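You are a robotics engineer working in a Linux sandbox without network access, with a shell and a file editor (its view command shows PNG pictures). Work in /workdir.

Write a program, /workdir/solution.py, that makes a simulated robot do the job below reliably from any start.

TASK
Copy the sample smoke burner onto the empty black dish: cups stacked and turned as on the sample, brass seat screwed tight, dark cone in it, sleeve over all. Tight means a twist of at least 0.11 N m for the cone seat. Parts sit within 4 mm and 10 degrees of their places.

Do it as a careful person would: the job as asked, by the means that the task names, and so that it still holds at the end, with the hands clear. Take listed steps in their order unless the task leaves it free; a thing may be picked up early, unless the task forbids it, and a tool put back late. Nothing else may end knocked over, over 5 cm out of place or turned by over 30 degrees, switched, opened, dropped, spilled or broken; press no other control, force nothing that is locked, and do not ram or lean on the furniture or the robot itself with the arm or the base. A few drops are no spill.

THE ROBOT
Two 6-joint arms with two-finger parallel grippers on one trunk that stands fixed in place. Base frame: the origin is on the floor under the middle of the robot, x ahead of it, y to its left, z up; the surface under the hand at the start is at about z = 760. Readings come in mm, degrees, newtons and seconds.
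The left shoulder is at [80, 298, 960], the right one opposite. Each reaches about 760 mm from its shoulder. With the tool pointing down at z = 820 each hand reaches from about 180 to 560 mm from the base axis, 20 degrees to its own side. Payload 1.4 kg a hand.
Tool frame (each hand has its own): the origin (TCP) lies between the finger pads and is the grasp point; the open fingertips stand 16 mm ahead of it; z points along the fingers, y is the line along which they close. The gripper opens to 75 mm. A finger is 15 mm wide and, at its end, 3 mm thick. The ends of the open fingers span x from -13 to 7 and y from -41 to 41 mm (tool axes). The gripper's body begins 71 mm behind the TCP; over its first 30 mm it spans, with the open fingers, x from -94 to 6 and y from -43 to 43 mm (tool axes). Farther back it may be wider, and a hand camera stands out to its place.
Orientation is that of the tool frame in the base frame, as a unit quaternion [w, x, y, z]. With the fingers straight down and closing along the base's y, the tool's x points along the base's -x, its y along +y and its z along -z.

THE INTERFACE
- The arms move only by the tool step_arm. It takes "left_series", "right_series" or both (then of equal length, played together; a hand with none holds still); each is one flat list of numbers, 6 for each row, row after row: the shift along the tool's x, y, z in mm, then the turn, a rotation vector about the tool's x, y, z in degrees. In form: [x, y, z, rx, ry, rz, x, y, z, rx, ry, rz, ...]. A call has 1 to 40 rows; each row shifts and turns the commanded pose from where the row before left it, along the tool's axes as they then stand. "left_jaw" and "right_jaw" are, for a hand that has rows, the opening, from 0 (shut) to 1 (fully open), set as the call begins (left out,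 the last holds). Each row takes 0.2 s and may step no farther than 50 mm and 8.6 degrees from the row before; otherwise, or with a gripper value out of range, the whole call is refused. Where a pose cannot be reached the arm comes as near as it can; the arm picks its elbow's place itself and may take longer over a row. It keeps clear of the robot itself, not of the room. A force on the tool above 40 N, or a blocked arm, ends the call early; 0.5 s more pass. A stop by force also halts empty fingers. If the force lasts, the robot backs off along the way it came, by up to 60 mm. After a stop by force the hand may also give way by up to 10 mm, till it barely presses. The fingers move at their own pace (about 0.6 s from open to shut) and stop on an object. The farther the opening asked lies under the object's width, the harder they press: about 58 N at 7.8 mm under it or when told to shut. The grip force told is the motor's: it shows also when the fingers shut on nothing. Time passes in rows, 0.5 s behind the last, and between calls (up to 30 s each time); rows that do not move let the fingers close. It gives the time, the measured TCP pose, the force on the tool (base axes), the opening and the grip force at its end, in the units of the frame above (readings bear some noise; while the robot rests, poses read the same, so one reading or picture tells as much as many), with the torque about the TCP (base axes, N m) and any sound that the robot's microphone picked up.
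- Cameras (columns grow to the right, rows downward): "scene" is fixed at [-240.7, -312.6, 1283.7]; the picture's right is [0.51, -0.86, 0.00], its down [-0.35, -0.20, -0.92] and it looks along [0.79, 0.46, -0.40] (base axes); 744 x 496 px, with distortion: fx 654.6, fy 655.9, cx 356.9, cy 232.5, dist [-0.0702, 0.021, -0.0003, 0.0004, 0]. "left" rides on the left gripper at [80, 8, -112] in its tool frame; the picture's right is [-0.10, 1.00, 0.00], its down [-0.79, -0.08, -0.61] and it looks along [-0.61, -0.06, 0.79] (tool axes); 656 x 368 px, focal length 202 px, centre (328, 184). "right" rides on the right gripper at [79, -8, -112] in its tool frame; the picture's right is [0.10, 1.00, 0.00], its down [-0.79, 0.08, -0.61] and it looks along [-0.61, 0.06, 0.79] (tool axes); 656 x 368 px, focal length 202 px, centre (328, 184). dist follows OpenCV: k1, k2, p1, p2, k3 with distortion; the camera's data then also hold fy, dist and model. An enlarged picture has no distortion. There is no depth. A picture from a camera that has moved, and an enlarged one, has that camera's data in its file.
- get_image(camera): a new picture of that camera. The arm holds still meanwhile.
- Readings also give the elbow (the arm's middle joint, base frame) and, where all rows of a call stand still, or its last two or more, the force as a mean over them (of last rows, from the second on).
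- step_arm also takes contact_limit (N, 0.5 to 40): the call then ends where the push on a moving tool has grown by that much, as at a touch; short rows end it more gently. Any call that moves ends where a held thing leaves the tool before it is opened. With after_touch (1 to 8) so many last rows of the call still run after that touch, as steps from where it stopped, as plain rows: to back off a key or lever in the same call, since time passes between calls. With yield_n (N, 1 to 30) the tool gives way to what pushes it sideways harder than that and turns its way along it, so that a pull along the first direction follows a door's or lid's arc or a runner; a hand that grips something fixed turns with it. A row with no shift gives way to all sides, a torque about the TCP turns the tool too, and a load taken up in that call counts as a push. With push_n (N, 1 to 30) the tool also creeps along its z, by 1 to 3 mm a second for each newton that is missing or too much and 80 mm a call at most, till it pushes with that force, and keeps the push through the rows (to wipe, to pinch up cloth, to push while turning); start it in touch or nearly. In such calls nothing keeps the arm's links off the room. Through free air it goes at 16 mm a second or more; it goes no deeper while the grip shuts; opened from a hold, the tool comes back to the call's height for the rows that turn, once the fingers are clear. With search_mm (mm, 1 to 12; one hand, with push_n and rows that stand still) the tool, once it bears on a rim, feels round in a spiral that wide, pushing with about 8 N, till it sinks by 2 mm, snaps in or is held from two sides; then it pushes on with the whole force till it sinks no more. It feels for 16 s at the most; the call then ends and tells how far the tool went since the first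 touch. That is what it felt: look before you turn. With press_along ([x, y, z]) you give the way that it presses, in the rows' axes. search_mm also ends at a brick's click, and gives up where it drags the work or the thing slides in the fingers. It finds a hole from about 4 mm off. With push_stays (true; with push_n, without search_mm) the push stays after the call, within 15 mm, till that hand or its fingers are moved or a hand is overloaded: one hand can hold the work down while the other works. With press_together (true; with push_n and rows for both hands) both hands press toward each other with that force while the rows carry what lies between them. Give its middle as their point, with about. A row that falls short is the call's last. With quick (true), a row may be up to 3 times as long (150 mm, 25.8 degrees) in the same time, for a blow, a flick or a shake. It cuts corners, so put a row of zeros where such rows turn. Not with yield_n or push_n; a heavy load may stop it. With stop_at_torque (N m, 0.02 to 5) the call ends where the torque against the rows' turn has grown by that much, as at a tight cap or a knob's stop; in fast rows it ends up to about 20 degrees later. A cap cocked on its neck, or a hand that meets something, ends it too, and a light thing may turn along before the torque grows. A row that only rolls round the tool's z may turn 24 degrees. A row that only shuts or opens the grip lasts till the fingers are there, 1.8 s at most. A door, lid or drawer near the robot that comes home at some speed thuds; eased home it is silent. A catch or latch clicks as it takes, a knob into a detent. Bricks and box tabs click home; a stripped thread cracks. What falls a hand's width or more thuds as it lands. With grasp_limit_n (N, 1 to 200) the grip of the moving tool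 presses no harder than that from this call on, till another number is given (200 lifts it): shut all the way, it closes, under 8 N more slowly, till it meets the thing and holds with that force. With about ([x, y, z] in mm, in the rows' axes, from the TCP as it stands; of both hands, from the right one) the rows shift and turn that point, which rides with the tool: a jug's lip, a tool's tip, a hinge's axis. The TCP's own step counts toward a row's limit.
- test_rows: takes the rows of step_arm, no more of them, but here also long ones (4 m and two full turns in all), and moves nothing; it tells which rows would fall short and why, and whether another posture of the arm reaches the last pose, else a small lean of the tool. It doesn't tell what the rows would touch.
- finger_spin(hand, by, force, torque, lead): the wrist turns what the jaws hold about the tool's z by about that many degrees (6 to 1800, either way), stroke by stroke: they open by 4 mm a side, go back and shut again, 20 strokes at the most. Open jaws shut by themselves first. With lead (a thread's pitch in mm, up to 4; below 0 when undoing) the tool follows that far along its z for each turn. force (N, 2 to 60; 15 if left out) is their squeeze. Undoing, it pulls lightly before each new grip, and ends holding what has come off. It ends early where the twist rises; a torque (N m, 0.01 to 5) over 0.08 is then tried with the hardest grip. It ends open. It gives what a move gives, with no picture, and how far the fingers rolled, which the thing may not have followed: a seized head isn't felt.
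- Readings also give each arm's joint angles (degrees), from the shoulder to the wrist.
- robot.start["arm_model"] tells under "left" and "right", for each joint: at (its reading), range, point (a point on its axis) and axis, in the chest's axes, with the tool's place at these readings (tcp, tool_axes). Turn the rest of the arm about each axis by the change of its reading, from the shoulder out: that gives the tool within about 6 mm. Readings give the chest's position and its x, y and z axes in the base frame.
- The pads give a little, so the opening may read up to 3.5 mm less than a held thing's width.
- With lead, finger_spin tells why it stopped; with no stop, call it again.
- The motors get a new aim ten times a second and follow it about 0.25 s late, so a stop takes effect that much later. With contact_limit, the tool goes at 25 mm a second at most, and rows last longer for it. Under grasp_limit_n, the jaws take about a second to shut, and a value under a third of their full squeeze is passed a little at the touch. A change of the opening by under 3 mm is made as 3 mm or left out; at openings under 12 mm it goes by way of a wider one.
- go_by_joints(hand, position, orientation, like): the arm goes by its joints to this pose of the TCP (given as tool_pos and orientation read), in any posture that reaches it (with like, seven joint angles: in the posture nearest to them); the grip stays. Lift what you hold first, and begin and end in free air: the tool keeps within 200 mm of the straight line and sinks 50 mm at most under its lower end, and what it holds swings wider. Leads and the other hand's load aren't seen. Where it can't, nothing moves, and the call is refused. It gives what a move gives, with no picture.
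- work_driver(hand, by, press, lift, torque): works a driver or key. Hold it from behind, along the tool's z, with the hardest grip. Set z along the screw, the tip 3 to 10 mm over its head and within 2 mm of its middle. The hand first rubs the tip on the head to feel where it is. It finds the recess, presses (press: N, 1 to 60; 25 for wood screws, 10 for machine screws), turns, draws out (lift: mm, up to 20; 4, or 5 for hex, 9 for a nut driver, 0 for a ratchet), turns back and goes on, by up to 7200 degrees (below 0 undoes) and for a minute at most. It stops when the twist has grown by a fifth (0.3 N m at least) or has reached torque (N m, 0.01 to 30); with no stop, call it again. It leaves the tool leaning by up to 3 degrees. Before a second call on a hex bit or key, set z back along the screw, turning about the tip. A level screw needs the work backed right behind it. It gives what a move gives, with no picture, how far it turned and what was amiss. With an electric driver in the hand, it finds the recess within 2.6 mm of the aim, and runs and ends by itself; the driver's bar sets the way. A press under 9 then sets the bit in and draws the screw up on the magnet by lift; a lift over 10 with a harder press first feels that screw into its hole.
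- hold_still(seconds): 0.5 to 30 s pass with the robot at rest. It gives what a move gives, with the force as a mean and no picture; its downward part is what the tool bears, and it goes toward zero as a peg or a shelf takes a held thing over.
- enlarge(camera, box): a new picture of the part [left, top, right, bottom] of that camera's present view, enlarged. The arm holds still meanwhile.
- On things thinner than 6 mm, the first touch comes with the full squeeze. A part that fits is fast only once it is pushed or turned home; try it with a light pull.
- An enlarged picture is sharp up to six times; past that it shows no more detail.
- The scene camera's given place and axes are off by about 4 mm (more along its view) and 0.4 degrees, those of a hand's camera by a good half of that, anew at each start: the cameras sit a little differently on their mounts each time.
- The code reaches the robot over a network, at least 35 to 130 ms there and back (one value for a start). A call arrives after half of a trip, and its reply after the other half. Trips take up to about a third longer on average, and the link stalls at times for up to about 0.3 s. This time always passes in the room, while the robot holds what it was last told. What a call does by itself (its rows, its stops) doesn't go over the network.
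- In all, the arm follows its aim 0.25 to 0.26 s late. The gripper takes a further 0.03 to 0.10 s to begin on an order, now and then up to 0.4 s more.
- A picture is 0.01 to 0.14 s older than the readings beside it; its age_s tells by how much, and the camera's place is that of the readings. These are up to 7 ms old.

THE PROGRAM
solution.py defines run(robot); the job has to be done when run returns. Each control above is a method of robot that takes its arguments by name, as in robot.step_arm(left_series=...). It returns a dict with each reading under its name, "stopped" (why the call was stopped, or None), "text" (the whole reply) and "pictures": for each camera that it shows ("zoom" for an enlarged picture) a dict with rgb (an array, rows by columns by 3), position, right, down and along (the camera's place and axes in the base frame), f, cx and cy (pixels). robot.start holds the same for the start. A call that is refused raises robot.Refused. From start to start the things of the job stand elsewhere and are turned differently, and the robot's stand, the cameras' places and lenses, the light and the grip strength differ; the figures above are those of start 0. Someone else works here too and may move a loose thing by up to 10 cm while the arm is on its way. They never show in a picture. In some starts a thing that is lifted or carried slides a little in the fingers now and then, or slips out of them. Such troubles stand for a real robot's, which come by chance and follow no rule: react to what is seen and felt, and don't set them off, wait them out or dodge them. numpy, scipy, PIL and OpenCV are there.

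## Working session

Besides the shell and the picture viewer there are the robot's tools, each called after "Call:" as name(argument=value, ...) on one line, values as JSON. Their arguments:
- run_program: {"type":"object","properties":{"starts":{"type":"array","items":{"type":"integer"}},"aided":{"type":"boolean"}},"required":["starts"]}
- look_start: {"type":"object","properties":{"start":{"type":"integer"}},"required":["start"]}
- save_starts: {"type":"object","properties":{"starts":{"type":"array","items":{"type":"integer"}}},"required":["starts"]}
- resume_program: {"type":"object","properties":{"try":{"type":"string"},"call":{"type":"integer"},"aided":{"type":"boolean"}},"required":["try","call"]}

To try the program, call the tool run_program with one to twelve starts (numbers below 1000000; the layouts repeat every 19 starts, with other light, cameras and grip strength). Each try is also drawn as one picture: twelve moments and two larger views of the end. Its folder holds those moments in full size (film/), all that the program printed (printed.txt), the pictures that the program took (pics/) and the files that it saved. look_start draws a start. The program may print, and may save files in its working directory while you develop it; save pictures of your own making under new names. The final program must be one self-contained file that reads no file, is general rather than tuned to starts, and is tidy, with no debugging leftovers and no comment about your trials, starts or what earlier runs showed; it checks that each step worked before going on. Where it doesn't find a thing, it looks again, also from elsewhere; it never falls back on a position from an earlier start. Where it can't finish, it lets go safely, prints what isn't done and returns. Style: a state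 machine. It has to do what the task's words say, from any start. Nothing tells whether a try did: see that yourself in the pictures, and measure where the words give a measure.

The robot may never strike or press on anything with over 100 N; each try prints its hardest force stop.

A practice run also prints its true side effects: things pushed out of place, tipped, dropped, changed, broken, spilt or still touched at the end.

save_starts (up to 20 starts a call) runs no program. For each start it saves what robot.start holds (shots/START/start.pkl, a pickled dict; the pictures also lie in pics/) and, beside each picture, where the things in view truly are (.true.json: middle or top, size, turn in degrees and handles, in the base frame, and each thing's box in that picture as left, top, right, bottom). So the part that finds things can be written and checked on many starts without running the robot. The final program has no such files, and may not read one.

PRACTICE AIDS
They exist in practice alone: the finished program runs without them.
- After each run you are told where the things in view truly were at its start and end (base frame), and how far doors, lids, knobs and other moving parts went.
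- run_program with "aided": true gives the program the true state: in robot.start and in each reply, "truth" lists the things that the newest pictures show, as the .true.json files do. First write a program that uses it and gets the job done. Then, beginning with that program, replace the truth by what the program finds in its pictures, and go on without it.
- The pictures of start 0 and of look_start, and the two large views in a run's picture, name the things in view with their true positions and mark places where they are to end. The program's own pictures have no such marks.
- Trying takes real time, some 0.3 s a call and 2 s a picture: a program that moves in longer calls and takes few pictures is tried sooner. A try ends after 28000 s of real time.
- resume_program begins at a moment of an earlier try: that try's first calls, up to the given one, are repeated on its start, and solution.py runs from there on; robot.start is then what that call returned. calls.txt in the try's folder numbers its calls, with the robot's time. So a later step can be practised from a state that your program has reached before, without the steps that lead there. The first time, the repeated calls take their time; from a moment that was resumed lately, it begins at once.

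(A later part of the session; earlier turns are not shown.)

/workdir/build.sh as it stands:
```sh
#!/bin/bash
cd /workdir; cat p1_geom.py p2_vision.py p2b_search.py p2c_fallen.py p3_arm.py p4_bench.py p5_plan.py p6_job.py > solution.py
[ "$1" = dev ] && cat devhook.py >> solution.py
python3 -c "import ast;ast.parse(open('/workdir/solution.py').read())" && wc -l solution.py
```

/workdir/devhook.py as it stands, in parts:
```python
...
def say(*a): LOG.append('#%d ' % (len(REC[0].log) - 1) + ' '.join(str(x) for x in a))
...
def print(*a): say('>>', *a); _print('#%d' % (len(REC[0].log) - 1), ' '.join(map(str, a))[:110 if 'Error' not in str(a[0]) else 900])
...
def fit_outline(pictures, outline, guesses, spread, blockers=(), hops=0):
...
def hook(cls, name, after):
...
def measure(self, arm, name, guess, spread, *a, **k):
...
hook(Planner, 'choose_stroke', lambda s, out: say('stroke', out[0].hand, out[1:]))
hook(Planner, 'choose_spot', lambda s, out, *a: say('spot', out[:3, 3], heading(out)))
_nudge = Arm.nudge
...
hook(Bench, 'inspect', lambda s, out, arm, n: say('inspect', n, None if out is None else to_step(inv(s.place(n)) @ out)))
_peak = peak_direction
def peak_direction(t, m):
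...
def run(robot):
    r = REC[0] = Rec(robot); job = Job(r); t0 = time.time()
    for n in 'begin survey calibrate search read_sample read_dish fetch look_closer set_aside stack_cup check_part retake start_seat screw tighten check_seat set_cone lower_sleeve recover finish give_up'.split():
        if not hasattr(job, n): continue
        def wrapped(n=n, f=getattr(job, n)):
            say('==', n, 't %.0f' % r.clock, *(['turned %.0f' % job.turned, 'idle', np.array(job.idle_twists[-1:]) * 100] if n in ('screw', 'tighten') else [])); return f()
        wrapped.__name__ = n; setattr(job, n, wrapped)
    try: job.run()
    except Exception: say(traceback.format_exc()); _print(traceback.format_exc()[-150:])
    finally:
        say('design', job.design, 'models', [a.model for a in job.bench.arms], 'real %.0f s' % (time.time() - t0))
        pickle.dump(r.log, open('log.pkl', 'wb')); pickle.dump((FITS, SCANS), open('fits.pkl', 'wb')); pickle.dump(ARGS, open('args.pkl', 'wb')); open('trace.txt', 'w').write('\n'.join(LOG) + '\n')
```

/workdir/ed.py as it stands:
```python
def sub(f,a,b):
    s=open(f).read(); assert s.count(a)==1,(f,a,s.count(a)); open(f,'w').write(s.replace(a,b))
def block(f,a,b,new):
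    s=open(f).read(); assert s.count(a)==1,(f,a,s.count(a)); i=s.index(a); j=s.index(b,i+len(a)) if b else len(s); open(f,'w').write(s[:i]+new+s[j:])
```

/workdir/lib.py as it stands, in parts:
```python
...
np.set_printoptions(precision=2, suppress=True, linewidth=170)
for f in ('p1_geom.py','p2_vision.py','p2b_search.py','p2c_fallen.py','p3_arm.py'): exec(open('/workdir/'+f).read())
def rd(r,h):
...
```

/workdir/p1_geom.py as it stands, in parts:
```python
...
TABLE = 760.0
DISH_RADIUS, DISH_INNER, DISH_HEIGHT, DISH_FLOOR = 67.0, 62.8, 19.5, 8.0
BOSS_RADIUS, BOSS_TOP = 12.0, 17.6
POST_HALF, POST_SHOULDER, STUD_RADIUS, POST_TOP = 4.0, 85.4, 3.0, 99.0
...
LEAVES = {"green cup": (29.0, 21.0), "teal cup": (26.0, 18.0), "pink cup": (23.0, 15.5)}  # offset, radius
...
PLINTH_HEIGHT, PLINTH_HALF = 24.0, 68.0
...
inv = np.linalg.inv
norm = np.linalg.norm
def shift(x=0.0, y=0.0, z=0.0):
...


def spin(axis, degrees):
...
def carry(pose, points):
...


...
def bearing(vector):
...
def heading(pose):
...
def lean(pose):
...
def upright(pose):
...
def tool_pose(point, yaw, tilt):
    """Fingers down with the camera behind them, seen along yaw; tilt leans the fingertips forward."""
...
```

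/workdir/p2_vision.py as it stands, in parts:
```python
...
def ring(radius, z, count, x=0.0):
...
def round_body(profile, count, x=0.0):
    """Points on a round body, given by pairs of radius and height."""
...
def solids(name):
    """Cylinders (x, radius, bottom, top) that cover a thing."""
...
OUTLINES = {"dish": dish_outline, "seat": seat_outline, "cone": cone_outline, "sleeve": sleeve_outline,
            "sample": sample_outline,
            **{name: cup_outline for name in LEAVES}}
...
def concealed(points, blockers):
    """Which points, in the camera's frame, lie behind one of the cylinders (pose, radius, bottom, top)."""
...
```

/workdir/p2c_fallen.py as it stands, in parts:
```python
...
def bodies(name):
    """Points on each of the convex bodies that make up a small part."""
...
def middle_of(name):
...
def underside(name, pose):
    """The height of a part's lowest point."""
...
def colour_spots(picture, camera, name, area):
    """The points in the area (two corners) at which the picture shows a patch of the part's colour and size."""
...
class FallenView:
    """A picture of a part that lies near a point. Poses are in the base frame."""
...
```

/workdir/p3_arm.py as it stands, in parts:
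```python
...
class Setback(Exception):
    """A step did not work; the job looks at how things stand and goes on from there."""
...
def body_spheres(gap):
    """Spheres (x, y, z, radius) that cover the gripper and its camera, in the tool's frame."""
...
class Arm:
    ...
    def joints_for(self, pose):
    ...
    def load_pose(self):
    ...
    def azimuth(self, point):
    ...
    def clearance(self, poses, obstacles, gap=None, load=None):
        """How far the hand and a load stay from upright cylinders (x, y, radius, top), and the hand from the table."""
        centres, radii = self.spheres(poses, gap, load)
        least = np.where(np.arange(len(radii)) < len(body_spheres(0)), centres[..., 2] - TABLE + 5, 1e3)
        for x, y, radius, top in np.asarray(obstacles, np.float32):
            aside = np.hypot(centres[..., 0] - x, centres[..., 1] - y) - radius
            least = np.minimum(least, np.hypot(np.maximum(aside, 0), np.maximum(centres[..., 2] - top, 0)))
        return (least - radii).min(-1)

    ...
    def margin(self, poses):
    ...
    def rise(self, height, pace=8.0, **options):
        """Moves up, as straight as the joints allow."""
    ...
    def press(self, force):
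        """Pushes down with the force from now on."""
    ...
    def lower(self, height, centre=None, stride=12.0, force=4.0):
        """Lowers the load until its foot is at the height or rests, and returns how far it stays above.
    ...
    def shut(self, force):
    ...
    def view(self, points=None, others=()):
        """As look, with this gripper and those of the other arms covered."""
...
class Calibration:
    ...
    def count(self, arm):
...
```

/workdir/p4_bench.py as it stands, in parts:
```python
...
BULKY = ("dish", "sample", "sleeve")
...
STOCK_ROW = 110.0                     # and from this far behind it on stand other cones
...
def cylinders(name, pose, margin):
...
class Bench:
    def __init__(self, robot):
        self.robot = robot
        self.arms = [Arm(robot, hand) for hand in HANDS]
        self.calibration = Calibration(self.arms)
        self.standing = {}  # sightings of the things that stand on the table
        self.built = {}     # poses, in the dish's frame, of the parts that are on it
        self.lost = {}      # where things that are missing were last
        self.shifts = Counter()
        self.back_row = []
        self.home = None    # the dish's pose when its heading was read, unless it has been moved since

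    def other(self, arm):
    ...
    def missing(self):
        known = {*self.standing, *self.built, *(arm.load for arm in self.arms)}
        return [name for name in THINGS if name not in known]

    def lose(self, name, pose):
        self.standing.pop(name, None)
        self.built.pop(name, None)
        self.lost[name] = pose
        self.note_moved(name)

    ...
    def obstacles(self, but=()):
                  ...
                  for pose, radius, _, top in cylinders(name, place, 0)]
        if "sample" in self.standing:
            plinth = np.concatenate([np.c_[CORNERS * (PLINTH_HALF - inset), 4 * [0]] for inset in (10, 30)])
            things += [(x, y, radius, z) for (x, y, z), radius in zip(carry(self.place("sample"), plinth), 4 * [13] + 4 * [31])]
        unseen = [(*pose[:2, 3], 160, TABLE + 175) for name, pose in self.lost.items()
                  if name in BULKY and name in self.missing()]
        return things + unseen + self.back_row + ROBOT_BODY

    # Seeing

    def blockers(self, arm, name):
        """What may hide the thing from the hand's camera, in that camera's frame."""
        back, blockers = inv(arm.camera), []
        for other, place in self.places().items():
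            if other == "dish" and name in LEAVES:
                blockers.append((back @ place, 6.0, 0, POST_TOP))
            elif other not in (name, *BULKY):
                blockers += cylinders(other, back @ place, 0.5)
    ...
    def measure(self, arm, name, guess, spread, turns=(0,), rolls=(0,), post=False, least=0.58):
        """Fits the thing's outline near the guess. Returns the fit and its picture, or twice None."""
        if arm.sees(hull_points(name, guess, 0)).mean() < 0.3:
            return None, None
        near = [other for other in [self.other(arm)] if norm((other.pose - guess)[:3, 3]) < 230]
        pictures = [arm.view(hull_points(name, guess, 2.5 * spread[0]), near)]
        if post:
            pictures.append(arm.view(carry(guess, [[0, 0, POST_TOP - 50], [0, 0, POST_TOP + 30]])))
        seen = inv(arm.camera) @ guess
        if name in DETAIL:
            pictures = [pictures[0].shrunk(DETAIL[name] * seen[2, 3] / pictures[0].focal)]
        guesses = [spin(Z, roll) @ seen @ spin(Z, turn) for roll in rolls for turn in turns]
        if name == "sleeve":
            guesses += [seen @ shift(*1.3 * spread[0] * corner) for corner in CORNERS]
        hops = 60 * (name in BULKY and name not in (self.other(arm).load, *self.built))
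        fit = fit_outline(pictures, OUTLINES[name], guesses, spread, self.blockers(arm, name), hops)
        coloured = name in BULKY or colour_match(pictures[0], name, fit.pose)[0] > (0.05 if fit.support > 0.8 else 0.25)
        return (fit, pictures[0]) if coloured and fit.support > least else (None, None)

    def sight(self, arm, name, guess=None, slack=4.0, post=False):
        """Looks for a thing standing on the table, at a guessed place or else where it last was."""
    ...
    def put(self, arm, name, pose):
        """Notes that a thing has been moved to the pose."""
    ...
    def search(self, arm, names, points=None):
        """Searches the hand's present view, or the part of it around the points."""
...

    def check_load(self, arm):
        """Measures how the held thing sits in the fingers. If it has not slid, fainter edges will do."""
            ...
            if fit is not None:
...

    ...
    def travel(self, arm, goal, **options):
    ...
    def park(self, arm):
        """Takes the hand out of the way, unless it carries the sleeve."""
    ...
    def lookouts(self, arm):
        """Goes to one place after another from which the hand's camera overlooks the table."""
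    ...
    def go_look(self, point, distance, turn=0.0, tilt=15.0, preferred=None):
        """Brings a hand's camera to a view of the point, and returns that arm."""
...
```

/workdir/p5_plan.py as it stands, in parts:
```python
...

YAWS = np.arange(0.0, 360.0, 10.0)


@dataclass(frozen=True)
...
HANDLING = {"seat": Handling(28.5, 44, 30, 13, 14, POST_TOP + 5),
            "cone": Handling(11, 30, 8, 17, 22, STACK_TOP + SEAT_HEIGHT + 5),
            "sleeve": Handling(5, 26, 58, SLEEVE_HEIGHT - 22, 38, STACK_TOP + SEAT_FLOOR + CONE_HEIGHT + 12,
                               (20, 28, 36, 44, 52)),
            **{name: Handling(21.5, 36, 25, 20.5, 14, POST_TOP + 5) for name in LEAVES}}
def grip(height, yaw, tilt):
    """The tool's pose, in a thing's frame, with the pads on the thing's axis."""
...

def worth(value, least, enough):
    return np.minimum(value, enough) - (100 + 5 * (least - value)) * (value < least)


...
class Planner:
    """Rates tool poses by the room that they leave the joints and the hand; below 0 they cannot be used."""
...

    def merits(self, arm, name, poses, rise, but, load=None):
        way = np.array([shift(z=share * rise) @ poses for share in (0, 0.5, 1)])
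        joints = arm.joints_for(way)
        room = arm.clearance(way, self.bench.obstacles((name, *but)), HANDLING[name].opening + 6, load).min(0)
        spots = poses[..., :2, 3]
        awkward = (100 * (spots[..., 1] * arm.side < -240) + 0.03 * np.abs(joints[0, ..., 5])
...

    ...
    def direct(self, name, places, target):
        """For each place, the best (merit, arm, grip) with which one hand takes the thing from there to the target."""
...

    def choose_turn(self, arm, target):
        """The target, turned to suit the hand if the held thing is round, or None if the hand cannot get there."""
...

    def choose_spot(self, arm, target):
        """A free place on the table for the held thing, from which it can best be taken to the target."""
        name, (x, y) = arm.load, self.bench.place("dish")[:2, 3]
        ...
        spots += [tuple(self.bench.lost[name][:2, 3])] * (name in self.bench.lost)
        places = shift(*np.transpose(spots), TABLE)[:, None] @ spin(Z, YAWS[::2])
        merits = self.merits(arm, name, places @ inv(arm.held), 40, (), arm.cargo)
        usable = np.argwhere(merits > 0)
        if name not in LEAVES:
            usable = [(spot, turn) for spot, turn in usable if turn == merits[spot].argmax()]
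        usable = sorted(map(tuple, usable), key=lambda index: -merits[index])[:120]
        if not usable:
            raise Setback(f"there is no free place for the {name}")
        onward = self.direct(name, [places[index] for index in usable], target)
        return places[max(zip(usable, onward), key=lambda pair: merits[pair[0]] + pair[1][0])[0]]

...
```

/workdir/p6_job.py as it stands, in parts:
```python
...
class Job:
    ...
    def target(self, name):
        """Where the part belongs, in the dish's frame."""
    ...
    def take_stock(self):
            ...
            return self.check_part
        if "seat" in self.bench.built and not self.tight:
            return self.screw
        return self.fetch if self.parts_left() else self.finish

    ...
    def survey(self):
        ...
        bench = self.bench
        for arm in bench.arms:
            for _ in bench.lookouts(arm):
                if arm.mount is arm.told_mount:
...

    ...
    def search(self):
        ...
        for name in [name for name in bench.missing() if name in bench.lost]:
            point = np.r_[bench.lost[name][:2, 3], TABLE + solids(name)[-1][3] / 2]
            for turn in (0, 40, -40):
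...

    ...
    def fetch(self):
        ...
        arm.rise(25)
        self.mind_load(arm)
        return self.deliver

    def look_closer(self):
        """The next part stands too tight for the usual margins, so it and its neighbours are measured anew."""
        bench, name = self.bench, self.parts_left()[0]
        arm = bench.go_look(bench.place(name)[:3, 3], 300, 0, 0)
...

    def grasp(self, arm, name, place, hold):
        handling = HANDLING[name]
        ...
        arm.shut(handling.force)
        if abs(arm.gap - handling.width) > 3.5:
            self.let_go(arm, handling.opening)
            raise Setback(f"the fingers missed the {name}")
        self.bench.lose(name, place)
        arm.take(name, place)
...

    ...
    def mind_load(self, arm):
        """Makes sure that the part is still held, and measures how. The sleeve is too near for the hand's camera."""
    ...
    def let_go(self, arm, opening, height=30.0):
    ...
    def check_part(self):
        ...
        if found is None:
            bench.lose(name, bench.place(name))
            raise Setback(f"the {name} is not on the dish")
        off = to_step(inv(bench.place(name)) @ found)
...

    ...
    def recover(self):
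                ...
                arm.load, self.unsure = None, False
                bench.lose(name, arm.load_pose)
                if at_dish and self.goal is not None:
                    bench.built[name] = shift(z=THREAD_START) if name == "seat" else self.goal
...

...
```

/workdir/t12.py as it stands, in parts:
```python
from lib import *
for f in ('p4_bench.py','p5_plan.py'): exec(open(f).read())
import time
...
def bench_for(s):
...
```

```bash
cd /workdir && python3 - <<'EOF'
from ed import *
f='p3_arm.py'
sub(f,'''        least = np.where(np.arange(len(radii)) < len(body_spheres(0)), centres[..., 2] - TABLE + 5, 1e3)
''','''        allowance = np.r_[5 * (body_spheres(0)[:, 2] > 0), np.full(len(radii), 1e3)][:len(radii)]  # for the fingertips
        least = centres[..., 2] - TABLE + allowance
''')
f='p4_bench.py'
sub(f,'''        self.lost = {}      # where things that are missing were last
''','''        self.lying = {}     # poses of the parts that have fallen over or into the dish
        self.lost = {}      # where things that are missing were last
        self.dropped = set()
''')
sub(f,'''known = {*self.standing, *self.built, *(arm.load for arm in self.arms)}''','''known = {*self.standing, *self.built, *self.lying, *(arm.load for arm in self.arms)}''')
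sub(f,'''    def lose(self, name, pose):
        self.standing.pop(name, None)
        self.built.pop(name, None)
        self.lost[name] = pose
''','''    def lose(self, name, pose, dropped=False):
        for known in (self.standing, self.built, self.lying):
            known.pop(name, None)
        self.lost[name] = pose
        self.dropped = self.dropped | {name} if dropped and name not in BULKY else self.dropped - {name}
''')
sub(f,'''    # Seeing
''','''    def hollow_dish(self):
        """The dish as obstacles to fingers that reach into it."""
        dish = self.place("dish")
        rim = [(x, y, 2, z) for x, y, z in carry(dish, ring(DISH_RADIUS - 2, DISH_HEIGHT, 70)[:, 0])]
        return rim + [(*dish[:2, 3], radius, TABLE + top)
                      for radius, top in ((DISH_RADIUS, DISH_FLOOR - 5), (BOSS_RADIUS, BOSS_TOP), (6, POST_TOP))]

    def floor_at(self, point):
        return TABLE + DISH_FLOOR * (norm((self.place("dish")[:3, 3] - point)[:2]) < DISH_INNER)

    # Seeing
''')
sub(f,'''        fit = fit_outline(pictures, OUTLINES[name], guesses, spread, self.blockers(arm, name), hops)
''','''        outline = partial(fallen_outline, name) if name not in BULKY and lean(guess) > 30 else OUTLINES[name]
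        fit = fit_outline(pictures, outline, guesses, spread, self.blockers(arm, name), hops)
''')
sub(f,'''    def check_load(self, arm):''','''    def find_standing(self, name):
        """Looks for a lost thing around where it last was."""
        point = np.r_[self.lost[name][:2, 3], TABLE + solids(name)[-1][3] / 2]
        for turn in (0, 40, -40):
            if name in self.missing():
                arm = self.go_look(point, 380 if name in BULKY else 330, turn, 5)
                if not self.sight(arm, name, self.lost[name], 10.0):
                    self.search(arm, [name])

    def find_fallen(self, name):
        """Looks, by its colour, for a small part around where it was lost. It may lie any way up."""
        near, tried = np.r_[self.lost[name][:2, 3], TABLE], []
        for reach, turn, tilt in ((110, 0, 5), (150, 50, 15), (150, -50, 15), (300, 0, 0)):
            arm = self.go_look(near, 240 + 0.5 * reach, turn, tilt)
            picture = arm.view(near + ring(reach, 0, 12)[:, 0])
            spots = colour_spots(picture, arm.camera, name, (near[:2] - reach, near[:2] + reach))
            places = {other: inv(arm.camera) @ place for other, place in self.places().items()}
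            others = [(places.pop("dish"), 9, 0, POST_TOP), (places["sample"], 1.4 * PLINTH_HALF, -PLINTH_HEIGHT, -20)]
            others += [cylinder for other, place in places.items() for cylinder in cylinders(other, place, 3)]
            free = ~concealed(carry(inv(arm.camera), spots), others) & (spots[:, 0] < self.place("dish")[0, 3] + STOCK_ROW)
            for spot in spots[free][:3]:
                if all(norm(spot - earlier) > 15 for earlier in tried):
                    tried.append(spot)
                    if self.examine(name, spot):
                        return

    def examine(self, name, point):
        """Tells whether the part lies near the point, and notes how."""
        views, arm = [], None
        for turn, tilt in ((0, 5), (35, 20), (-35, 10)):
            arm = self.go_look(point, 220, turn, tilt, arm)
            picture = arm.view(point + round_body([(55, -10), (55, 25)], 12))
            views.append(FallenView(picture, arm.camera, name, point, self.floor_at(point)))
            merit, pose = max((view.fits[0] for view in views), key=lambda fit: fit[0])
            if merit < (0.2, 0.4, 0.45)[len(views) - 1]:
                return False
            point = carry(pose, [middle_of(name)])[0]
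        merit, pose = fit_fallen(views)
        if merit > 0.42:
            self.lost[name] = pose
            if lean(pose) > 10 or self.floor_at(point) > TABLE or not self.sight(arm, name, pose):
                self.lying[name] = pose
        return merit > 0.42

    def check_load(self, arm):''')
f='p5_plan.py'
sub(f,'''    def merits(self, arm, name, poses, rise, but, load=None):''','''    def merits(self, arm, name, poses, rise, but, load=None, more=()):''')
sub(f,'''        room = arm.clearance(way, self.bench.obstacles((name, *but)), HANDLING[name].opening + 6, load).min(0)
''','''        obstacles = [*self.bench.obstacles((name, *but)), *more]
        room = arm.clearance(way, obstacles, HANDLING[name].opening + 6 * (not more), load).min(0)
''')
sub(f,'''    def choose_turn(self, arm, target):''','''    def choose_righting(self, name, place):
        """The arm and the grip for a fallen part that come nearest to a grip with which it can stand on its foot."""
        handling, bench = HANDLING[name], self.bench
        heights, yaws, tilts = (a.ravel() for a in np.meshgrid([handling.height, 13], YAWS, range(-180, 180, 3)))
        poses, hand = place @ grip(heights, yaws, tilts), body_spheres(handling.opening)
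        from_above = (np.abs(poses[:, 2, 1]) < 0.25) & (poses[:, 2, 2] < -0.6)
        poses, tilts = poses[from_above], tilts[from_above]
        lowest = (carry(poses, hand[:, :3])[..., 2] - hand[:, 3])[:, hand[:, 2] > 0].min(1)
        poses = shift(z=np.clip(bench.floor_at(place[:3, 3]) - lowest, 0, 5)) @ poses
        costs = 0.8 * np.abs(tilts - tilts.clip(-30, 40)) + 20 * np.abs(poses[:, 2, 1])
        usable = np.ones(len(poses), bool)
        for gap, height in ((handling.width, 0), *((handling.opening, z) for z in range(0, 41, 8))) * (name in LEAVES):
            hand, (x, radius, z0, z1) = body_spheres(gap), solids(name)[1]
            centres = carry(inv(place) @ shift(z=height) @ poses, hand[:, :3]) - [x, 0, (z0 + z1) / 2]
            apart = np.maximum([norm(centres[..., :2], axis=-1) - radius, np.abs(centres[..., 2]) - (z1 - z0) / 2], 0)
            usable &= (np.hypot(*apart) > hand[:, 3] - 1).all(1)
        merits = np.array([self.merits(arm, name, poses, 50, ("dish",), more=bench.hollow_dish()) for arm in bench.arms])
        merits = np.where(usable & (merits > 0), merits - costs, -np.inf)
        if merits.max() == -np.inf:
            self.least_room = 1.0
            raise Setback(f"no hand can get at the fallen {name}")
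        hand, index = np.unravel_index(merits.argmax(), merits.shape)
        return bench.arms[hand], inv(place) @ poses[index]

    def choose_turn(self, arm, target):''')
sub(f,'''        """A free place on the table for the held thing, from which it can best be taken to the target."""''',
'''        """A free place for the held thing, as upright as the grip allows, from which it can best go to the target."""''')
sub(f,'''        places = shift(*np.transpose(spots), TABLE)[:, None] @ spin(Z, YAWS[::2])
        merits = self.merits(arm, name, places @ inv(arm.held), 40, (), arm.cargo)
        usable = np.argwhere(merits > 0)
        if name not in LEAVES:
            usable = [(spot, turn) for spot, turn in usable if turn == merits[spot].argmax()]
        usable = sorted(map(tuple, usable), key=lambda index: -merits[index])[:120]
        if not usable:
            raise Setback(f"there is no free place for the {name}")
        onward = self.direct(name, [places[index] for index in usable], target)
''','''        for slant in sorted(range(-150, 151, 5), key=abs) if name != "sleeve" else [0]:
            tipped = inv(arm.held) @ spin(Y, slant) @ arm.held
            tipped[:3, 3] = 0
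            tipped[2, 3] = -underside(name, tipped) if slant else 0
            if lean(tipped @ inv(arm.held)) > 110:
                places = shift(*np.transpose(spots), TABLE)[:, None] @ spin(Z, YAWS[::2]) @ tipped
                merits = self.merits(arm, name, places @ inv(arm.held), 40, (), arm.cargo)
                if merits.max() > 0:
                    break
        else:
            raise Setback(f"there is no free place for the {name}")
        usable = np.argwhere(merits > 0)
        if name not in LEAVES:
            usable = [(spot, turn) for spot, turn in usable if turn == merits[spot].argmax()]
        usable = sorted(map(tuple, usable), key=lambda index: -merits[index])[:120]
        onward = self.direct(name, [upright(places[index]) for index in usable], target)
''')
f='p6_job.py'
sub(f,'''        if "seat" in self.bench.built and not self.tight:
''','''        if self.bench.lying:
            return self.pick_up
        if "seat" in self.bench.built and not self.tight:
''')
block(f,'''            point = np.r_[bench.lost[name][:2, 3], TABLE + solids(name)[-1][3] / 2]''','''        for arm in bench.arms:
            for _ in bench.lookouts(arm) if''','''            finders = [bench.find_standing] + [bench.find_fallen] * (name not in BULKY and "dish" in bench.standing)
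            for find in reversed(finders) if name in bench.dropped else finders:
                if name in bench.missing():
                    find(name)
''')
sub(f,'''    def grasp(self, arm, name, place, hold):''','''    def pick_up(self):
        """Takes a part that has fallen over or into the dish, to set it down on its foot or nearer to that."""
        bench, (name, place) = self.bench, next(iter(self.bench.lying.items()))
        bench.lose(name, place, dropped=True)
        arm, hold = self.planner.choose_righting(name, place)
        bench.park(bench.other(arm))
        bench.travel(arm, shift(z=60) @ place @ hold, opening=HANDLING[name].opening)
        for height in (40, 22):
            arm.reach(shift(z=height) @ place @ hold, 1.5, 8)
            fit, _ = bench.measure(arm, name, place, [3, 3, 3, 2, 2, 2], least=0.5)
            if fit is not None:
                place = shift(*carry(arm.camera @ fit.pose - place, [middle_of(name)])[0]) @ place
        self.grasp(arm, name, place, hold)
        self.unsure = True
        arm.rise(45)
        return self.set_aside

    def grasp(self, arm, name, place, hold):''')
sub(f,'''        if abs(arm.gap - handling.width) > 3.5:
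            self.let_go(arm, handling.opening)
            raise Setback(f"the fingers missed the {name}")
        self.bench.lose''','''        if not -3.5 < arm.gap - handling.width < (6 if name == "cone" else 3.5):
            self.let_go(arm, handling.opening)
            raise Setback(f"the fingers missed the {name}")
        self.bench.lose''')
sub(f,'''        self.mind_load(arm)
        arm.reach(shift(z=8) @ spot @ inv(arm.held), 1.5, 5)
        arm.press(0.0)
        arm.lower(TABLE - 1, spot[:2, 3])
        bench.put(arm, name, shift(*arm.load_pose[:2, 3], TABLE) @ spin(Z, heading(arm.load_pose)))
''','''        if not self.unsure:
            self.mind_load(arm)
        arm.reach(shift(z=20 if self.unsure else 8) @ spot @ inv(arm.held), 1.5, 5)
        arm.press(0.0)
        arm.lower(spot[2, 3] - 3, spot[:2, 3], 6)
        if name != "sleeve" and (self.unsure or lean(spot) > 2):
            bench.lose(name, arm.load_pose, dropped=True)
        else:
            bench.put(arm, name, shift(*arm.load_pose[:2, 3], TABLE) @ spin(Z, heading(arm.load_pose)))
''')
sub(f,'''            bench.lose(name, bench.place(name))
            raise Setback(f"the {name} is not on the dish")''','''            bench.lose(name, bench.place(name), dropped=True)
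            raise Setback(f"the {name} is not on the dish")''')
sub(f,'''                bench.lose(name, arm.load_pose)
''','''                bench.lose(name, arm.load_pose, dropped=True)
''')
sub('devhook.py','look_closer set_aside','look_closer pick_up set_aside')
sub('devhook.py',"_peak = peak_direction","""hook(Bench, 'examine', lambda s, out, n, p: say('examine', n, p, out, s.lost[n][:3, 3], 'lean %.0f' % lean(s.lost[n]), 'lying' if n in s.lying else ''))
hook(Planner, 'choose_righting', lambda s, out, n, p: say('righting', out[0].hand, 'rel %.0f tool %.0f' % (180 - lean(out[1]), 180 - lean(p @ out[1]))))
_ff = fit_fallen
def fit_fallen(views):
    out = _ff(views); say('fit_fallen %.2f lean %.0f low %.0f' % (out[0], lean(out[1]), underside(views[0].name, out[1]) - TABLE), [round(float(v.fits[0][0]), 2) for v in views]); return out
_peak = peak_direction""")
sub('devhook.py',"say('spot', out[:3, 3], heading(out))","say('spot', out[:3, 3], 'h %.0f lean %.0f' % (heading(out), lean(out)))")
EOF
cat t12.py; cat t16.py | head -20
```

```text
from lib import *
for f in ('p4_bench.py','p5_plan.py'): exec(open(f).read())
import time
class R: pass
def bench_for(s):
    r=R(); r.start=pickle.load(open('shots/%d/start.pkl'%s,'rb')); b=Bench(r); A=trueat(s)
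    if 'sample' not in A: sh=r.start['pictures']['scene']; A['sample']=shift(*scan(Picture.of(sh),camera_pose(sh),'sample',SEARCH_AREA)[0][1:],786)@spin(Z,heading(A['dish']))
    for n,p in A.items(): b.put(b.arms[0],n,p)
    d=A['dish']; b.back_row=[(d[0,3]+BACK_ROW+1000,d[1,3]-40,1000,BACK_ROW_TOP)]
    return b,A
if __name__=='__main__':
  for s in range(19):
    b,A=bench_for(s); P=Planner(b); out='%2d'%s; t=time.time()
    for n,tg in (('green cup',shift(z=18)),('teal cup',shift(z=42)@spin(Z,-90)),('pink cup',shift(z=66)@spin(Z,180)),('seat',shift(z=90)),('cone',shift(z=103)),('sleeve',shift(z=5))):
        m,arm,g=P.direct(n,[b.place(n)],tg)[0]; out+=' | %s %s %3.0f t%2.0f'%(n[:4],arm.hand[0],m,180-lean(g))
        if m<0:
            try:
                arm,g=P.choose_grip(n,tg); arm.load,arm.held=n,inv(g); b.lose(n,b.place(n)); sp=P.choose_spot(arm,tg); arm.load=None; b.put(arm,n,sp)
                m,a2,g=P.direct(n,[sp],tg)[0]; out+=' ->%s%s %.0f'%(arm.hand[0],a2.hand[0],m)
            except Setback as e: out+=' !!'+str(e); arm.load=None
        b.standing.pop(n,None); b.built[n]=tg
        if n=='seat': a,tl,y,tu=P.choose_stroke(); out+=' [%s t%d %d]'%(a.hand[0],tl,tu)
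    print(out,'%.0fs'%(time.time()-t))
from lib import *
import sys,re
class R:
    def __init__(s,st): s.start=st
def load(run):
    L=pickle.load(open(f'runs/{run}/log.pkl','rb')); F,_=pickle.load(open(f'runs/{run}/fits.pkl','rb'))
    st=dict(L[0][2]); st['pictures']={k:dict(v,rgb=np.zeros((368,656,3),np.uint8)) for k,v in st['pictures'].items()}
    arms={h:Arm(R(st),h) for h in HANDS}; out=[]
    for call,h,name,ok,sup,col,cam,pose,ld in F:
        shot=list(L[call][2]['pictures'].values())[0]; out.append((call,h,name,ok,sup,camera_pose(shot)@inv(arms[h].told_mount),cam,pose,ld))
    # mounts: camera = true_pose(reading, model0) @ mount at first fit
    for h in HANDS:
        f=next(o for o in out if o[1]==h); arms[h].mount=inv(arms[h].true_pose(f[5]))@f[6]
    return arms,out,L
if __name__=='__main__':
  for run in sys.argv[1:]:
    s=int(run.split('start')[1]); T=trueat(s%19); arms,out,L=load(run)
    tr=open(f'runs/{run}/trace.txt').read(); first=int(re.search(r'#(\d+) == fetch',tr).group(1))
    print(run, re.search(r'models (.*) real',tr).group(1).replace('array','').replace(' ',''))
    for h in HANDS:
```

```bash
cd /workdir && cat > t30.py <<'EOF'
from t12 import *
import sys, multiprocessing as mp
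COM={'cone':[0,0,11.],'seat':[0,0,11.]}
def rest(name,P,floor=TABLE):
    pts=np.concatenate(bodies(name))-COM.get(name,[9,0,9.]); Rm=P.copy(); Rm[:3,3]=0
    c=carry(P,[COM.get(name,[9,0,9.])])[0]
    for step in (3,1,.3):
        for _ in range(200):
            C=np.array([np.eye(4)]+[spin(Z,a)@spin(X,step)@spin(Z,-a) for a in range(0,360,15)])@Rm
            h=-carry(C,pts)[...,2].min(-1); i=h.argmin()
            if h[i]>h[0]-1e-3: break
            Rm=C[i]
    return shift(c[0],c[1],floor+h[i])@Rm@shift(*-np.array(COM.get(name,[9,0,9.])))
TG={'green cup':shift(z=18),'teal cup':shift(z=42)@spin(Z,-90),'pink cup':shift(z=66)@spin(Z,180),'seat':shift(z=90),'cone':shift(z=103)}
def one(k):
    rng=np.random.default_rng(k); s=k%19; b,A=bench_for(s); P=Planner(b); names=list(TG); name=names[k%5]
    for n in names[:k%5]: b.standing.pop(n); b.built[n]=TG[n]
    src=b.place(name); b.lose(name,src); dish=b.place('dish')
    for _ in range(999):
        u=rng.random(); xy=src[:2,3]*u+dish[:2,3]*(1-u)+rng.normal(size=2)*30
        pose=shift(*xy,800); pose[:3,:3]=Rotation.random(random_state=rng).as_matrix(); pose=rest(name,pose,b.floor_at(np.r_[xy,0]))
        pts=carry(pose,np.concatenate(bodies(name)))
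        ob=[o for o in b.obstacles(('dish',))+b.hollow_dish() if o[3]>TABLE+6 and o[2]<500]
        if lean(pose)>10 and all((np.hypot(pts[:,0]-x,pts[:,1]-y)>r).all() for x,y,r,t in ob): break
    out=f'{k} {name} d{norm(xy-dish[:2,3]):.0f} x{xy[0]-dish[0,3]:.0f} {lean(pose):.0f}'; t=time.time()
    for rnd in range(5):
        try:
            try: arm,hold=P.choose_righting(name,pose)
            except Setback: out+=' (tight)'; arm,hold=P.choose_righting(name,pose)
            arm.load,arm.held=name,inv(hold); b.lost[name]=pose; spot=P.choose_spot(arm,TG[name]); arm.load=None
        except Setback as e: return out+' !! '+str(e)[:18]
        pose=rest(name,spot); out+=f' >{arm.hand[0]}{lean(spot):.0f}:{lean(pose):.0f}'
        if lean(pose)<5: return out
    return out+' !! loop'
if __name__=='__main__':
    with mp.Pool(2) as pool: Rs=pool.map(one,range(int(sys.argv[1])))
    print(sum('!!' not in r for r in Rs),'of',len(Rs),'rounds',Counter(r.count('>') for r in Rs if '!!' not in r))
    print(' | '.join(r for r in Rs if '!!' in r or r.count('>')>2)); print(' | '.join([r for r in Rs if '!!' not in r][:12]))
EOF
time OMP_NUM_THREADS=1 python3 t30.py 100
```

```text
67 of 100 rounds Counter({1: 50, 2: 16, 3: 1})
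0 green cup d34 x-34 90 (tight) !! no hand can get at | 4 cone d193 x-135 101 >l65:101 >l70:101 >l70:101 >l70:101 >l70:101 !! loop | 5 green cup d135 x-120 180 >r115:90 (tight) !! no hand can get at | 6 teal cup d201 x-112 90 (tight) !! no hand can get at | 11 teal cup d70 x24 90 (tight) !! no hand can get at | 16 teal cup d182 x-131 90 (tight) !! no hand can get at | 19 cone d103 x-24 101 (tight) !! no hand can get at | 21 teal cup d181 x-50 90 (tight) !! no hand can get at | 22 pink cup d77 x-77 90 (tight) !! no hand can get at | 25 green cup d44 x-44 90 (tight) !! no hand can get at | 26 teal cup d180 x-130 158 (tight) !! no hand can get at | 29 cone d77 x31 101 (tight) !! no hand can get at | 32 pink cup d199 x-72 180 (tight) !! no hand can get at | 34 cone d85 x-38 101 (tight) !! no hand can get at | 37 pink cup d42 x11 155 (tight) !! no hand can get at | 39 cone d56 x-47 101 (tight) !! no hand can get at | 42 pink cup d141 x-130 90 (tight) !! no hand can get at | 47 pink cup d89 x-39 90 (tight) !! no hand can get at | 48 seat d32 x31 180 (tight) !! no hand can get at | 55 green cup d213 x-202 90 (tight) !! no hand can get at | 56 teal cup d177 x-124 90 (tight) !! no hand can get at | 57 pink cup d90 x-63 90 (tight) !! no hand can get at | 58 seat d109 x-33 180 >l100:90 >l55:52 >l15:0 | 63 seat d96 x4 90 (tight) !! no hand can get at | 74 cone d79 x30 101 (tight) !! no hand can get at | 75 green cup d228 x-55 162 (tight) !! no hand can get at | 76 teal cup d50 x-37 90 (tight) !! no hand can get at | 78 seat d104 x88 90 (tight) !! no hand can get at | 81 teal cup d73 x-36 90 (tight) !! no hand can get at | 82 pink cup d139 x-120 90 (tight) !! no hand can get at | 83 seat d94 x-89 90 (tight) !! no hand can get at | 85 green cup d202 x-183 162 (tight) !! no hand can get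 at | 89 cone d103 x-91 101 >l70:101 >l60:101 >l60:101 >l60:101 >l55:101 !! loop | 94 cone d232 x-144 101 >l55:101 >l60:101 >l60:101 >l60:101 >l60:101 !! loop
1 teal cup d122 x-48 158 (tight) >l75:0 | 2 pink cup d100 x-36 155 >l55:0 | 3 seat d96 x-44 52 >r35:0 | 7 pink cup d121 x-113 90 >l0:0 | 8 seat d121 x-79 180 >r95:90 >r5:0 | 9 cone d148 x-148 101 >l20:0 | 10 green cup d174 x-127 162 >l115:162 >r70:0 | 12 pink cup d150 x-148 90 >l35:0 | 13 seat d251 x-215 52 >r0:0 | 14 cone d153 x-21 101 >l15:0 | 15 green cup d97 x-93 162 >l70:0 | 17 pink cup d112 x-108 155 >r55:0
real	1m22.850s
user	2m34.449s
sys	0m0.964s
```

```bash
cd /workdir && cat > t31.py <<'EOF'
from t30 import *
import inspect
def why(P,name,place):
    handling, bench = HANDLING[name], P.bench
    heights, yaws, tilts = (a.ravel() for a in np.meshgrid([handling.height, 13], YAWS, range(-180, 180, 3)))
    poses, hand = place @ grip(heights, yaws, tilts), body_spheres(handling.opening)
    fa = (np.abs(poses[:, 2, 1]) < 0.25) & (poses[:, 2, 2] < -0.6); poses, tilts = poses[fa], tilts[fa]
    lowest = (carry(poses, hand[:, :3])[..., 2] - hand[:, 3])[:, hand[:, 2] > 0].min(1)
    poses = shift(z=np.clip(bench.floor_at(place[:3, 3]) - lowest, 0, 5)) @ poses
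    leaf=np.full(len(poses),99.)
    for gap, height in ((handling.width, 0), *((handling.opening, z) for z in range(0, 41, 8))) * (name in LEAVES):
        hand, (x, radius, z0, z1) = body_spheres(gap), solids(name)[1]
        centres = carry(inv(place) @ shift(z=height) @ poses, hand[:, :3]) - [x, 0, (z0 + z1) / 2]
        apart = np.maximum([norm(centres[..., :2], axis=-1) - radius, np.abs(centres[..., 2]) - (z1 - z0) / 2], 0)
        leaf=np.minimum(leaf,(np.hypot(*apart) - hand[:, 3]).min(1))
    way=np.array([shift(z=z)@poses for z in (0,25,50)]); o=''
    for arm in bench.arms:
        m=arm.margin(way).min(0); ob=[*bench.obstacles((name,'dish')),*bench.hollow_dish()]
        room=arm.clearance(way,ob,handling.opening).min(0); tab=arm.clearance(way,ob[:0]+[(0,0,1,1)],handling.opening).min(0)
        ok=m>3
        if ok.any(): o+=f' {arm.hand[0]} n{ok.sum()} leaf {leaf[ok].max():.0f} room {room[ok].max():.0f} both {np.minimum(leaf+1,room-1)[ok].max():.0f};'
    return o
old=Planner.choose_righting
def cr(self,name,place):
    try: return old(self,name,place)
    except Setback:
        if getattr(self,'said',0)==0: self.said=1; print(name[:4],why(self,name,place),end=' ')
        raise
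Planner.choose_righting=cr
for k in map(int,sys.argv[1:]): print('::',one(k)[:40])
EOF
OMP_NUM_THREADS=1 python3 t31.py 0 5 6 11 16 19 21 22 25 26 29 32 34 37 39 42 47 48 55 56 57 63 74 75 76 78 81 82 83 85
```

```text
gree  l n123 leaf 1 room 5 both -2; r n65 leaf 3 room 1 both -3; :: 0 green cup d34 x-34 90 (tight) !! no ha
gree  l n22 leaf -6 room 9 both -5; r n341 leaf 2 room 10 both -1; :: 5 green cup d135 x-120 180 >r115:90 (tig
teal  l n297 leaf 2 room -0 both -2; r n101 leaf 2 room -0 both -2; :: 6 teal cup d201 x-112 90 (tight) !! no h
teal  l n345 leaf 2 room 3 both -7; r n61 leaf -4 room 3 both -5; :: 11 teal cup d70 x24 90 (tight) !! no han
teal  l n259 leaf 2 room 8 both -5; r n284 leaf 2 room 8 both -5; :: 16 teal cup d182 x-131 90 (tight) !! no 
cone  l n122 leaf 99 room -9 both -10; :: 19 cone d103 x-24 101 (tight) !! no hand
teal  l n96 leaf 3 room 2 both -4; r n111 leaf 3 room -6 both -7; :: 21 teal cup d181 x-50 90 (tight) !! no h
pink  l n90 leaf 1 room -3 both -5; r n274 leaf 2 room -2 both -5; :: 22 pink cup d77 x-77 90 (tight) !! no ha
gree  l n230 leaf 2 room 0 both -3; r n129 leaf 2 room -1 both -3; :: 25 green cup d44 x-44 90 (tight) !! no h
teal  l n728 leaf 7 room -4 both -5; r n323 leaf 5 room -4 both -5; :: 26 teal cup d180 x-130 158 (tight) !! no
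cone  l n102 leaf 99 room -4 both -5; r n80 leaf 99 room -4 both -5; :: 29 cone d77 x31 101 (tight) !! no hand c
pink  l n442 leaf 0 room 8 both -4; r n1444 leaf 5 room 8 both -4; :: 32 pink cup d199 x-72 180 (tight) !! no 
cone  l n298 leaf 99 room -4 both -5; r n80 leaf 99 room -5 both -6; :: 34 cone d85 x-38 101 (tight) !! no hand 
pink  l n546 leaf 6 room 4 both -1; r n64 leaf 0 room -8 both -9; :: 37 pink cup d42 x11 155 (tight) !! no ha
cone  l n102 leaf 99 room -1 both -2; r n63 leaf 99 room -1 both -2; :: 39 cone d56 x-47 101 (tight) !! no hand 
pink  l n141 leaf 1 room 6 both -4; r n243 leaf 2 room 6 both -4; :: 42 pink cup d141 x-130 90 (tight) !! no 
pink  l n163 leaf 3 room -3 both -4; :: 47 pink cup d89 x-39 90 (tight) !! no ha
seat  l n1048 leaf 99 room -2 both -3; r n1040 leaf 99 room -2 both -3; :: 48 seat d32 x31 180 (tight) !! no hand c
gree  l n313 leaf 3 room 10 both -5; r n167 leaf 1 room 10 both -5; :: 55 green cup d213 x-202 90 (tight) !! no
teal  l n182 leaf 2 room 7 both -2; r n25 leaf -6 room -8 both -9; :: 56 teal cup d177 x-124 90 (tight) !! no 
pink  l n388 leaf 2 room 8 both -4; r n43 leaf -5 room 8 both -4; :: 57 pink cup d90 x-63 90 (tight) !! no ha
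seat  l n74 leaf 99 room -12 both -13; r n136 leaf 99 room -8 both -9; :: 63 seat d96 x4 90 (tight) !! no hand can
cone  l n107 leaf 99 room -4 both -5; r n68 leaf 99 room -17 both -18; :: 74 cone d79 x30 101 (tight) !! no hand c
gree  l n268 leaf 2 room 5 both -5; r n1044 leaf 7 room 6 both -4; :: 75 green cup d228 x-55 162 (tight) !! no
teal  l n114 leaf 2 room 4 both -5; r n38 leaf -5 room 4 both -5; :: 76 teal cup d50 x-37 90 (tight) !! no ha
seat  l n14 leaf 99 room -20 both -21; r n56 leaf 99 room -11 both -12; :: 78 seat d104 x88 90 (tight) !! no hand c
teal  l n51 leaf -6 room -4 both -7; r n137 leaf 2 room -4 both -5; :: 81 teal cup d73 x-36 90 (tight) !! no ha
pink  l n75 leaf -3 room 9 both -2; r n353 leaf 2 room 9 both -2; :: 82 pink cup d139 x-120 90 (tight) !! no 
seat  l n198 leaf 99 room -1 both -2; r n86 leaf 99 room -1 both -2; :: 83 seat d94 x-89 90 (tight) !! no hand c
gree  l n604 leaf 7 room 3 both -1; r n803 leaf 6 room 3 both -1; :: 85 green cup d202 x-183 162 (tight) !! n
```

```bash
cd /workdir && python3 - <<'EOF'
from ed import *
f='p5_plan.py'
block(f,'''    def merits(self, arm, name, poses, rise, but, load=None, more=()):''','''        spots = poses''','''    def merits(self, arm, name, poses, rise, but, load=None, more=(), wider=6.0):
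        way = np.array([shift(z=share * rise) @ poses for share in (0, 0.5, 1)])
        joints, obstacles = arm.joints_for(way), [*self.bench.obstacles((name, *but)), *more]
        room = arm.clearance(way, obstacles, HANDLING[name].opening + wider, load).min(0)
''')
block(f,'''    def choose_righting(self, name, place):''','''    def choose_turn(''','''    def choose_righting(self, name, place):
        """The arm and the grip for a fallen part that come nearest to a grip with which it can stand on its foot."""
        handling, bench = HANDLING[name], self.bench
        heights = [13, handling.height] + [24, 27] * (name in LEAVES)
        heights, yaws, tilts = (a.ravel() for a in np.meshgrid(heights, YAWS, range(-180, 180, 3)))
        poses, hand = place @ grip(heights, yaws, tilts), body_spheres(handling.opening - SNUG)
        costs = (0.8 * np.abs(tilts - tilts.clip(-30, 40)) + 20 * np.abs(poses[:, 2, 1])
                 + 2 * np.maximum(heights - handling.height, 0))
        from_above = (np.abs(poses[:, 2, 1]) < 0.3) & (poses[:, 2, 2] < -0.6)
        poses, costs = poses[from_above], costs[from_above]
        lowest = (carry(poses, hand[:, :3])[..., 2] - hand[:, 3])[:, hand[:, 2] > 0].min(1)
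        poses = shift(z=np.clip(bench.floor_at(place[:3, 3]) - lowest, 0, 5)) @ poses
        merits = np.array([self.merits(arm, name, poses, 50, ("dish",), None, bench.hollow_dish(), -SNUG)
                           for arm in bench.arms])
        if name in LEAVES:
            merits += worth(room_to_leaf(name, place, poses), self.least_room - 4, 3)
        if merits.max() < 0:
            self.least_room = 1.0
            raise Setback(f"no hand can get at the fallen {name}")
        hand, index = np.unravel_index(np.where(merits < 0, -np.inf, merits - costs).argmax(), merits.shape)
        return bench.arms[hand], inv(place) @ poses[index]

''')
sub(f,'''def worth(value''','''def room_to_leaf(name, place, poses):
    """How far the fingers stay from a cup's leaf while they come straight down to the poses and shut."""
    handling, (x, radius, z0, z1), rooms = HANDLING[name], solids(name)[1], []
    for gap, height in (handling.width, 0), *((handling.opening - SNUG, z) for z in range(0, 41, 8)):
        hand = body_spheres(gap)
        centres = carry(inv(place) @ shift(z=height) @ poses, hand[:, :3]) - [x, 0, (z0 + z1) / 2]
        apart = np.maximum([norm(centres[..., :2], axis=-1) - radius, np.abs(centres[..., 2]) - (z1 - z0) / 2], 0)
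        rooms.append((np.hypot(*apart) - hand[:, 3]).min(1))
    return np.min(rooms, 0)


def worth(value''')
sub(f,'''YAWS = np.arange(0.0, 360.0, 10.0)
''','''YAWS = np.arange(0.0, 360.0, 10.0)
SNUG = 4.0  # for a fallen part the fingers open less by this much
''')
sub(f,'''        usable = np.argwhere(merits > 0)
        if name not in LEAVES:
            usable = [(spot, turn) for spot, turn in usable if turn == merits[spot].argmax()]
''','''        if abs(slant) > 25:  # it will fall over again, and is best taken anew when it lies across the arm
            across = np.sin(np.radians(bearing(places[..., :3, 2]) - arm.azimuth(places[..., :3, 3])))
            merits += 40 * np.abs(across) * (merits > 0)
        usable = np.argwhere(merits > 0)
        if name not in LEAVES:
            usable = [(spot, turn) for spot, turn in usable if turn == merits[spot].argmax()]
''')
sub('p4_bench.py','''rim = [(x, y, 2, z) for x, y, z in carry(dish, ring(DISH_RADIUS - 2, DISH_HEIGHT, 70)[:, 0])]''','''rim = [(x, y, -1, z - 2) for x, y, z in carry(dish, ring(DISH_RADIUS - 2, DISH_HEIGHT, 120)[:, 0])]''')
sub('p6_job.py','''shift(z=60) @ place @ hold, opening=HANDLING[name].opening)''','''shift(z=60) @ place @ hold, opening=HANDLING[name].opening - SNUG)''')
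sub('t30.py','''ob=[o for o in b.obstacles(('dish',))+b.hollow_dish() if o[3]>TABLE+6 and o[2]<500]''','''ob=[(x,y,max(r,2.2),t) for x,y,r,t in b.obstacles(('dish',))+b.hollow_dish() if t>TABLE+6]''')
sub('t30.py',"if lean(pose)>10 and","if lean(pose)>10 and xy[0]>dish[0,3]-195 and")
EOF
time OMP_NUM_THREADS=1 python3 t30.py 100
```

```text
80 of 100 rounds Counter({1: 62, 2: 15, 3: 3})
4 cone d193 x-135 101 >l65:101 >l50:101 >l15:0 | 5 green cup d135 x-120 180 >r120:90 (tight) !! no hand can get at | 10 green cup d174 x-127 162 >l115:162 (tight) >r110:90 >r0:0 | 11 teal cup d70 x24 90 (tight) !! no hand can get at | 16 teal cup d182 x-131 90 (tight) !! no hand can get at | 19 cone d103 x-24 101 (tight) !! no hand can get at | 21 teal cup d181 x-50 90 (tight) !! no hand can get at | 25 green cup d44 x-44 90 (tight) !! no hand can get at | 26 teal cup d180 x-130 158 (tight) !! no hand can get at | 29 cone d77 x31 101 (tight) !! no hand can get at | 32 pink cup d199 x-72 180 (tight) !! no hand can get at | 34 cone d85 x-38 101 (tight) !! no hand can get at | 42 pink cup d141 x-130 90 (tight) !! no hand can get at | 44 cone d116 x-112 101 >l55:101 >r70:101 >r60:101 >r55:101 >l80:101 !! loop | 48 seat d32 x31 180 (tight) !! no hand can get at | 61 teal cup d174 x-118 158 >l120:158 >l120:90 >r0:0 | 63 seat d96 x4 90 (tight) !! no hand can get at | 74 cone d79 x30 101 (tight) !! no hand can get at | 75 green cup d228 x-55 162 (tight) !! no hand can get at | 76 teal cup d50 x-37 90 (tight) !! no hand can get at | 82 pink cup d139 x-120 90 (tight) >r60:90 (tight) !! no hand can get at | 85 green cup d177 x-177 162 (tight) !! no hand can get at | 94 cone d232 x-144 101 >l55:101 >l55:101 >l55:101 >l55:101 >l55:101 !! loop
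0 green cup d34 x-34 90 (tight) >l0:0 | 1 teal cup d122 x-48 158 (tight) >l65:0 | 2 pink cup d100 x-36 155 >l55:0 | 3 seat d96 x-44 52 >l35:0 | 4 cone d193 x-135 101 >l65:101 >l50:101 >l15:0 | 6 teal cup d201 x-112 90 (tight) >r40:0 | 7 pink cup d121 x-113 90 >l0:0 | 8 seat d121 x-79 180 >r95:90 >l5:0 | 9 cone d148 x-148 101 >l20:0 | 10 green cup d174 x-127 162 >l115:162 (tight) >r110:90 >r0:0 | 12 pink cup d150 x-148 90 >l35:0 | 13 seat d207 x-131 180 >r95:90 >r5:0
real	2m12.616s
user	4m18.280s
sys	0m1.183s
```

```bash
cd /workdir && python3 - <<'EOF'
from ed import *
f='p5_plan.py'
block(f,'''        if abs(slant) > 25:''','''        usable = np.argwhere''','''        if abs(slant) > 25:  # it may fall over again, and then a hand has to come at it from its top
            points, top = places[..., :3, 3] * [1, 1, 0] + [0, 0, TABLE + 20], bearing(places[..., :3, 2])
            again = [self.merits(other, name, tool_pose(points, top + turn, tilt), 50, ())
                     for other in self.bench.arms for turn, tilt in ((180, 44), (0, -32))]
            merits += np.clip(np.max(again, 0), 0, None) * (merits > 0)
''')
EOF
cat > t31.py <<'EOF'
from t30 import *
old=Planner.choose_righting
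def cr(self,name,place):
    try: return old(self,name,place)
    except Setback:
        if getattr(self,'said',0)==0:
            self.said=1; b=self.bench; print(name[:4],'at',place[:2,3].round(),'top dir %.0f'%bearing(place[:3,2]),'leaf dir %.0f'%heading(place),{n[:5]:tuple(int(v) for v in (p-place)[:2,3]) for n,p in b.places().items() if n not in b.built and norm((p-place)[:2,3])<190},end=' ')
        raise
Planner.choose_righting=cr
for k in map(int,sys.argv[1:]): print('::',one(k)[-60:])
EOF
OMP_NUM_THREADS=1 python3 t31.py 4 5 16 21 26 32 42 44 75 82 85 94
```

```text
:: 4 cone d193 x-135 101 >l65:101 >r15:0
:: 5 green cup d135 x-120 180 >r120:90 >r0:0
teal at [271.  80.] top dir 180 leaf dir -90 {'dish': (129, -132), 'pink ': (6, -108), 'cone': (-4, -60), 'sampl': (143, 25)} :: 16 teal cup d182 x-131 90 (tight) !! no hand can get at
teal at [395. 113.] top dir -66 leaf dir -156 {'dish': (43, -176), 'cone': (5, -35), 'sampl': (101, 17)} :: 21 teal cup d181 x-50 90 (tight) !! no hand can get at
teal at [303.  88.] top dir -100 leaf dir 76 {'dish': (133, -127), 'pink ': (13, -53), 'seat': (26, -9), 'cone': (-36, -22)} :: 26 teal cup d180 x-130 158 (tight) !! no hand can get at
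pink at [ 375. -135.] top dir -18 leaf dir 167 {'seat': (-67, 0), 'sleev': (78, 21)} :: 32 pink cup d199 x-72 180 (tight) !! no hand can get at
pink at [372.  53.] top dir 133 leaf dir -137 {'dish': (127, -55), 'seat': (8, -90), 'cone': (-10, 37), 'sampl': (135, 116)} :: 42 pink cup d141 x-130 90 (tight) !! no hand can get at
:: 44 cone d116 x-112 101 >l55:101 >r15:0
gree at [ 378. -136.] top dir -66 leaf dir 119 {'pink ': (-56, 152), 'seat': (-25, 101), 'sleev': (74, -21)} :: 75 green cup d228 x-55 162 (tight) !! no hand can get at
pink at [ 308. -147.] top dir -40 leaf dir 50 {'dish': (120, 68), 'seat': (6, 149), 'cone': (-43, 145), 'sleev': (93, -104)} :: 82 pink cup d139 x-120 90 (tight) >r60:90 >l0:0
gree at [199.  89.] top dir 138 leaf dir -46 {'dish': (181, 23), 'pink ': (65, 105), 'seat': (87, -95), 'cone': (3, 98)} :: 85 green cup d177 x-177 162 (tight) !! no hand can get at
:: 94 cone d232 x-144 101 >l55:101 >r15:0
```

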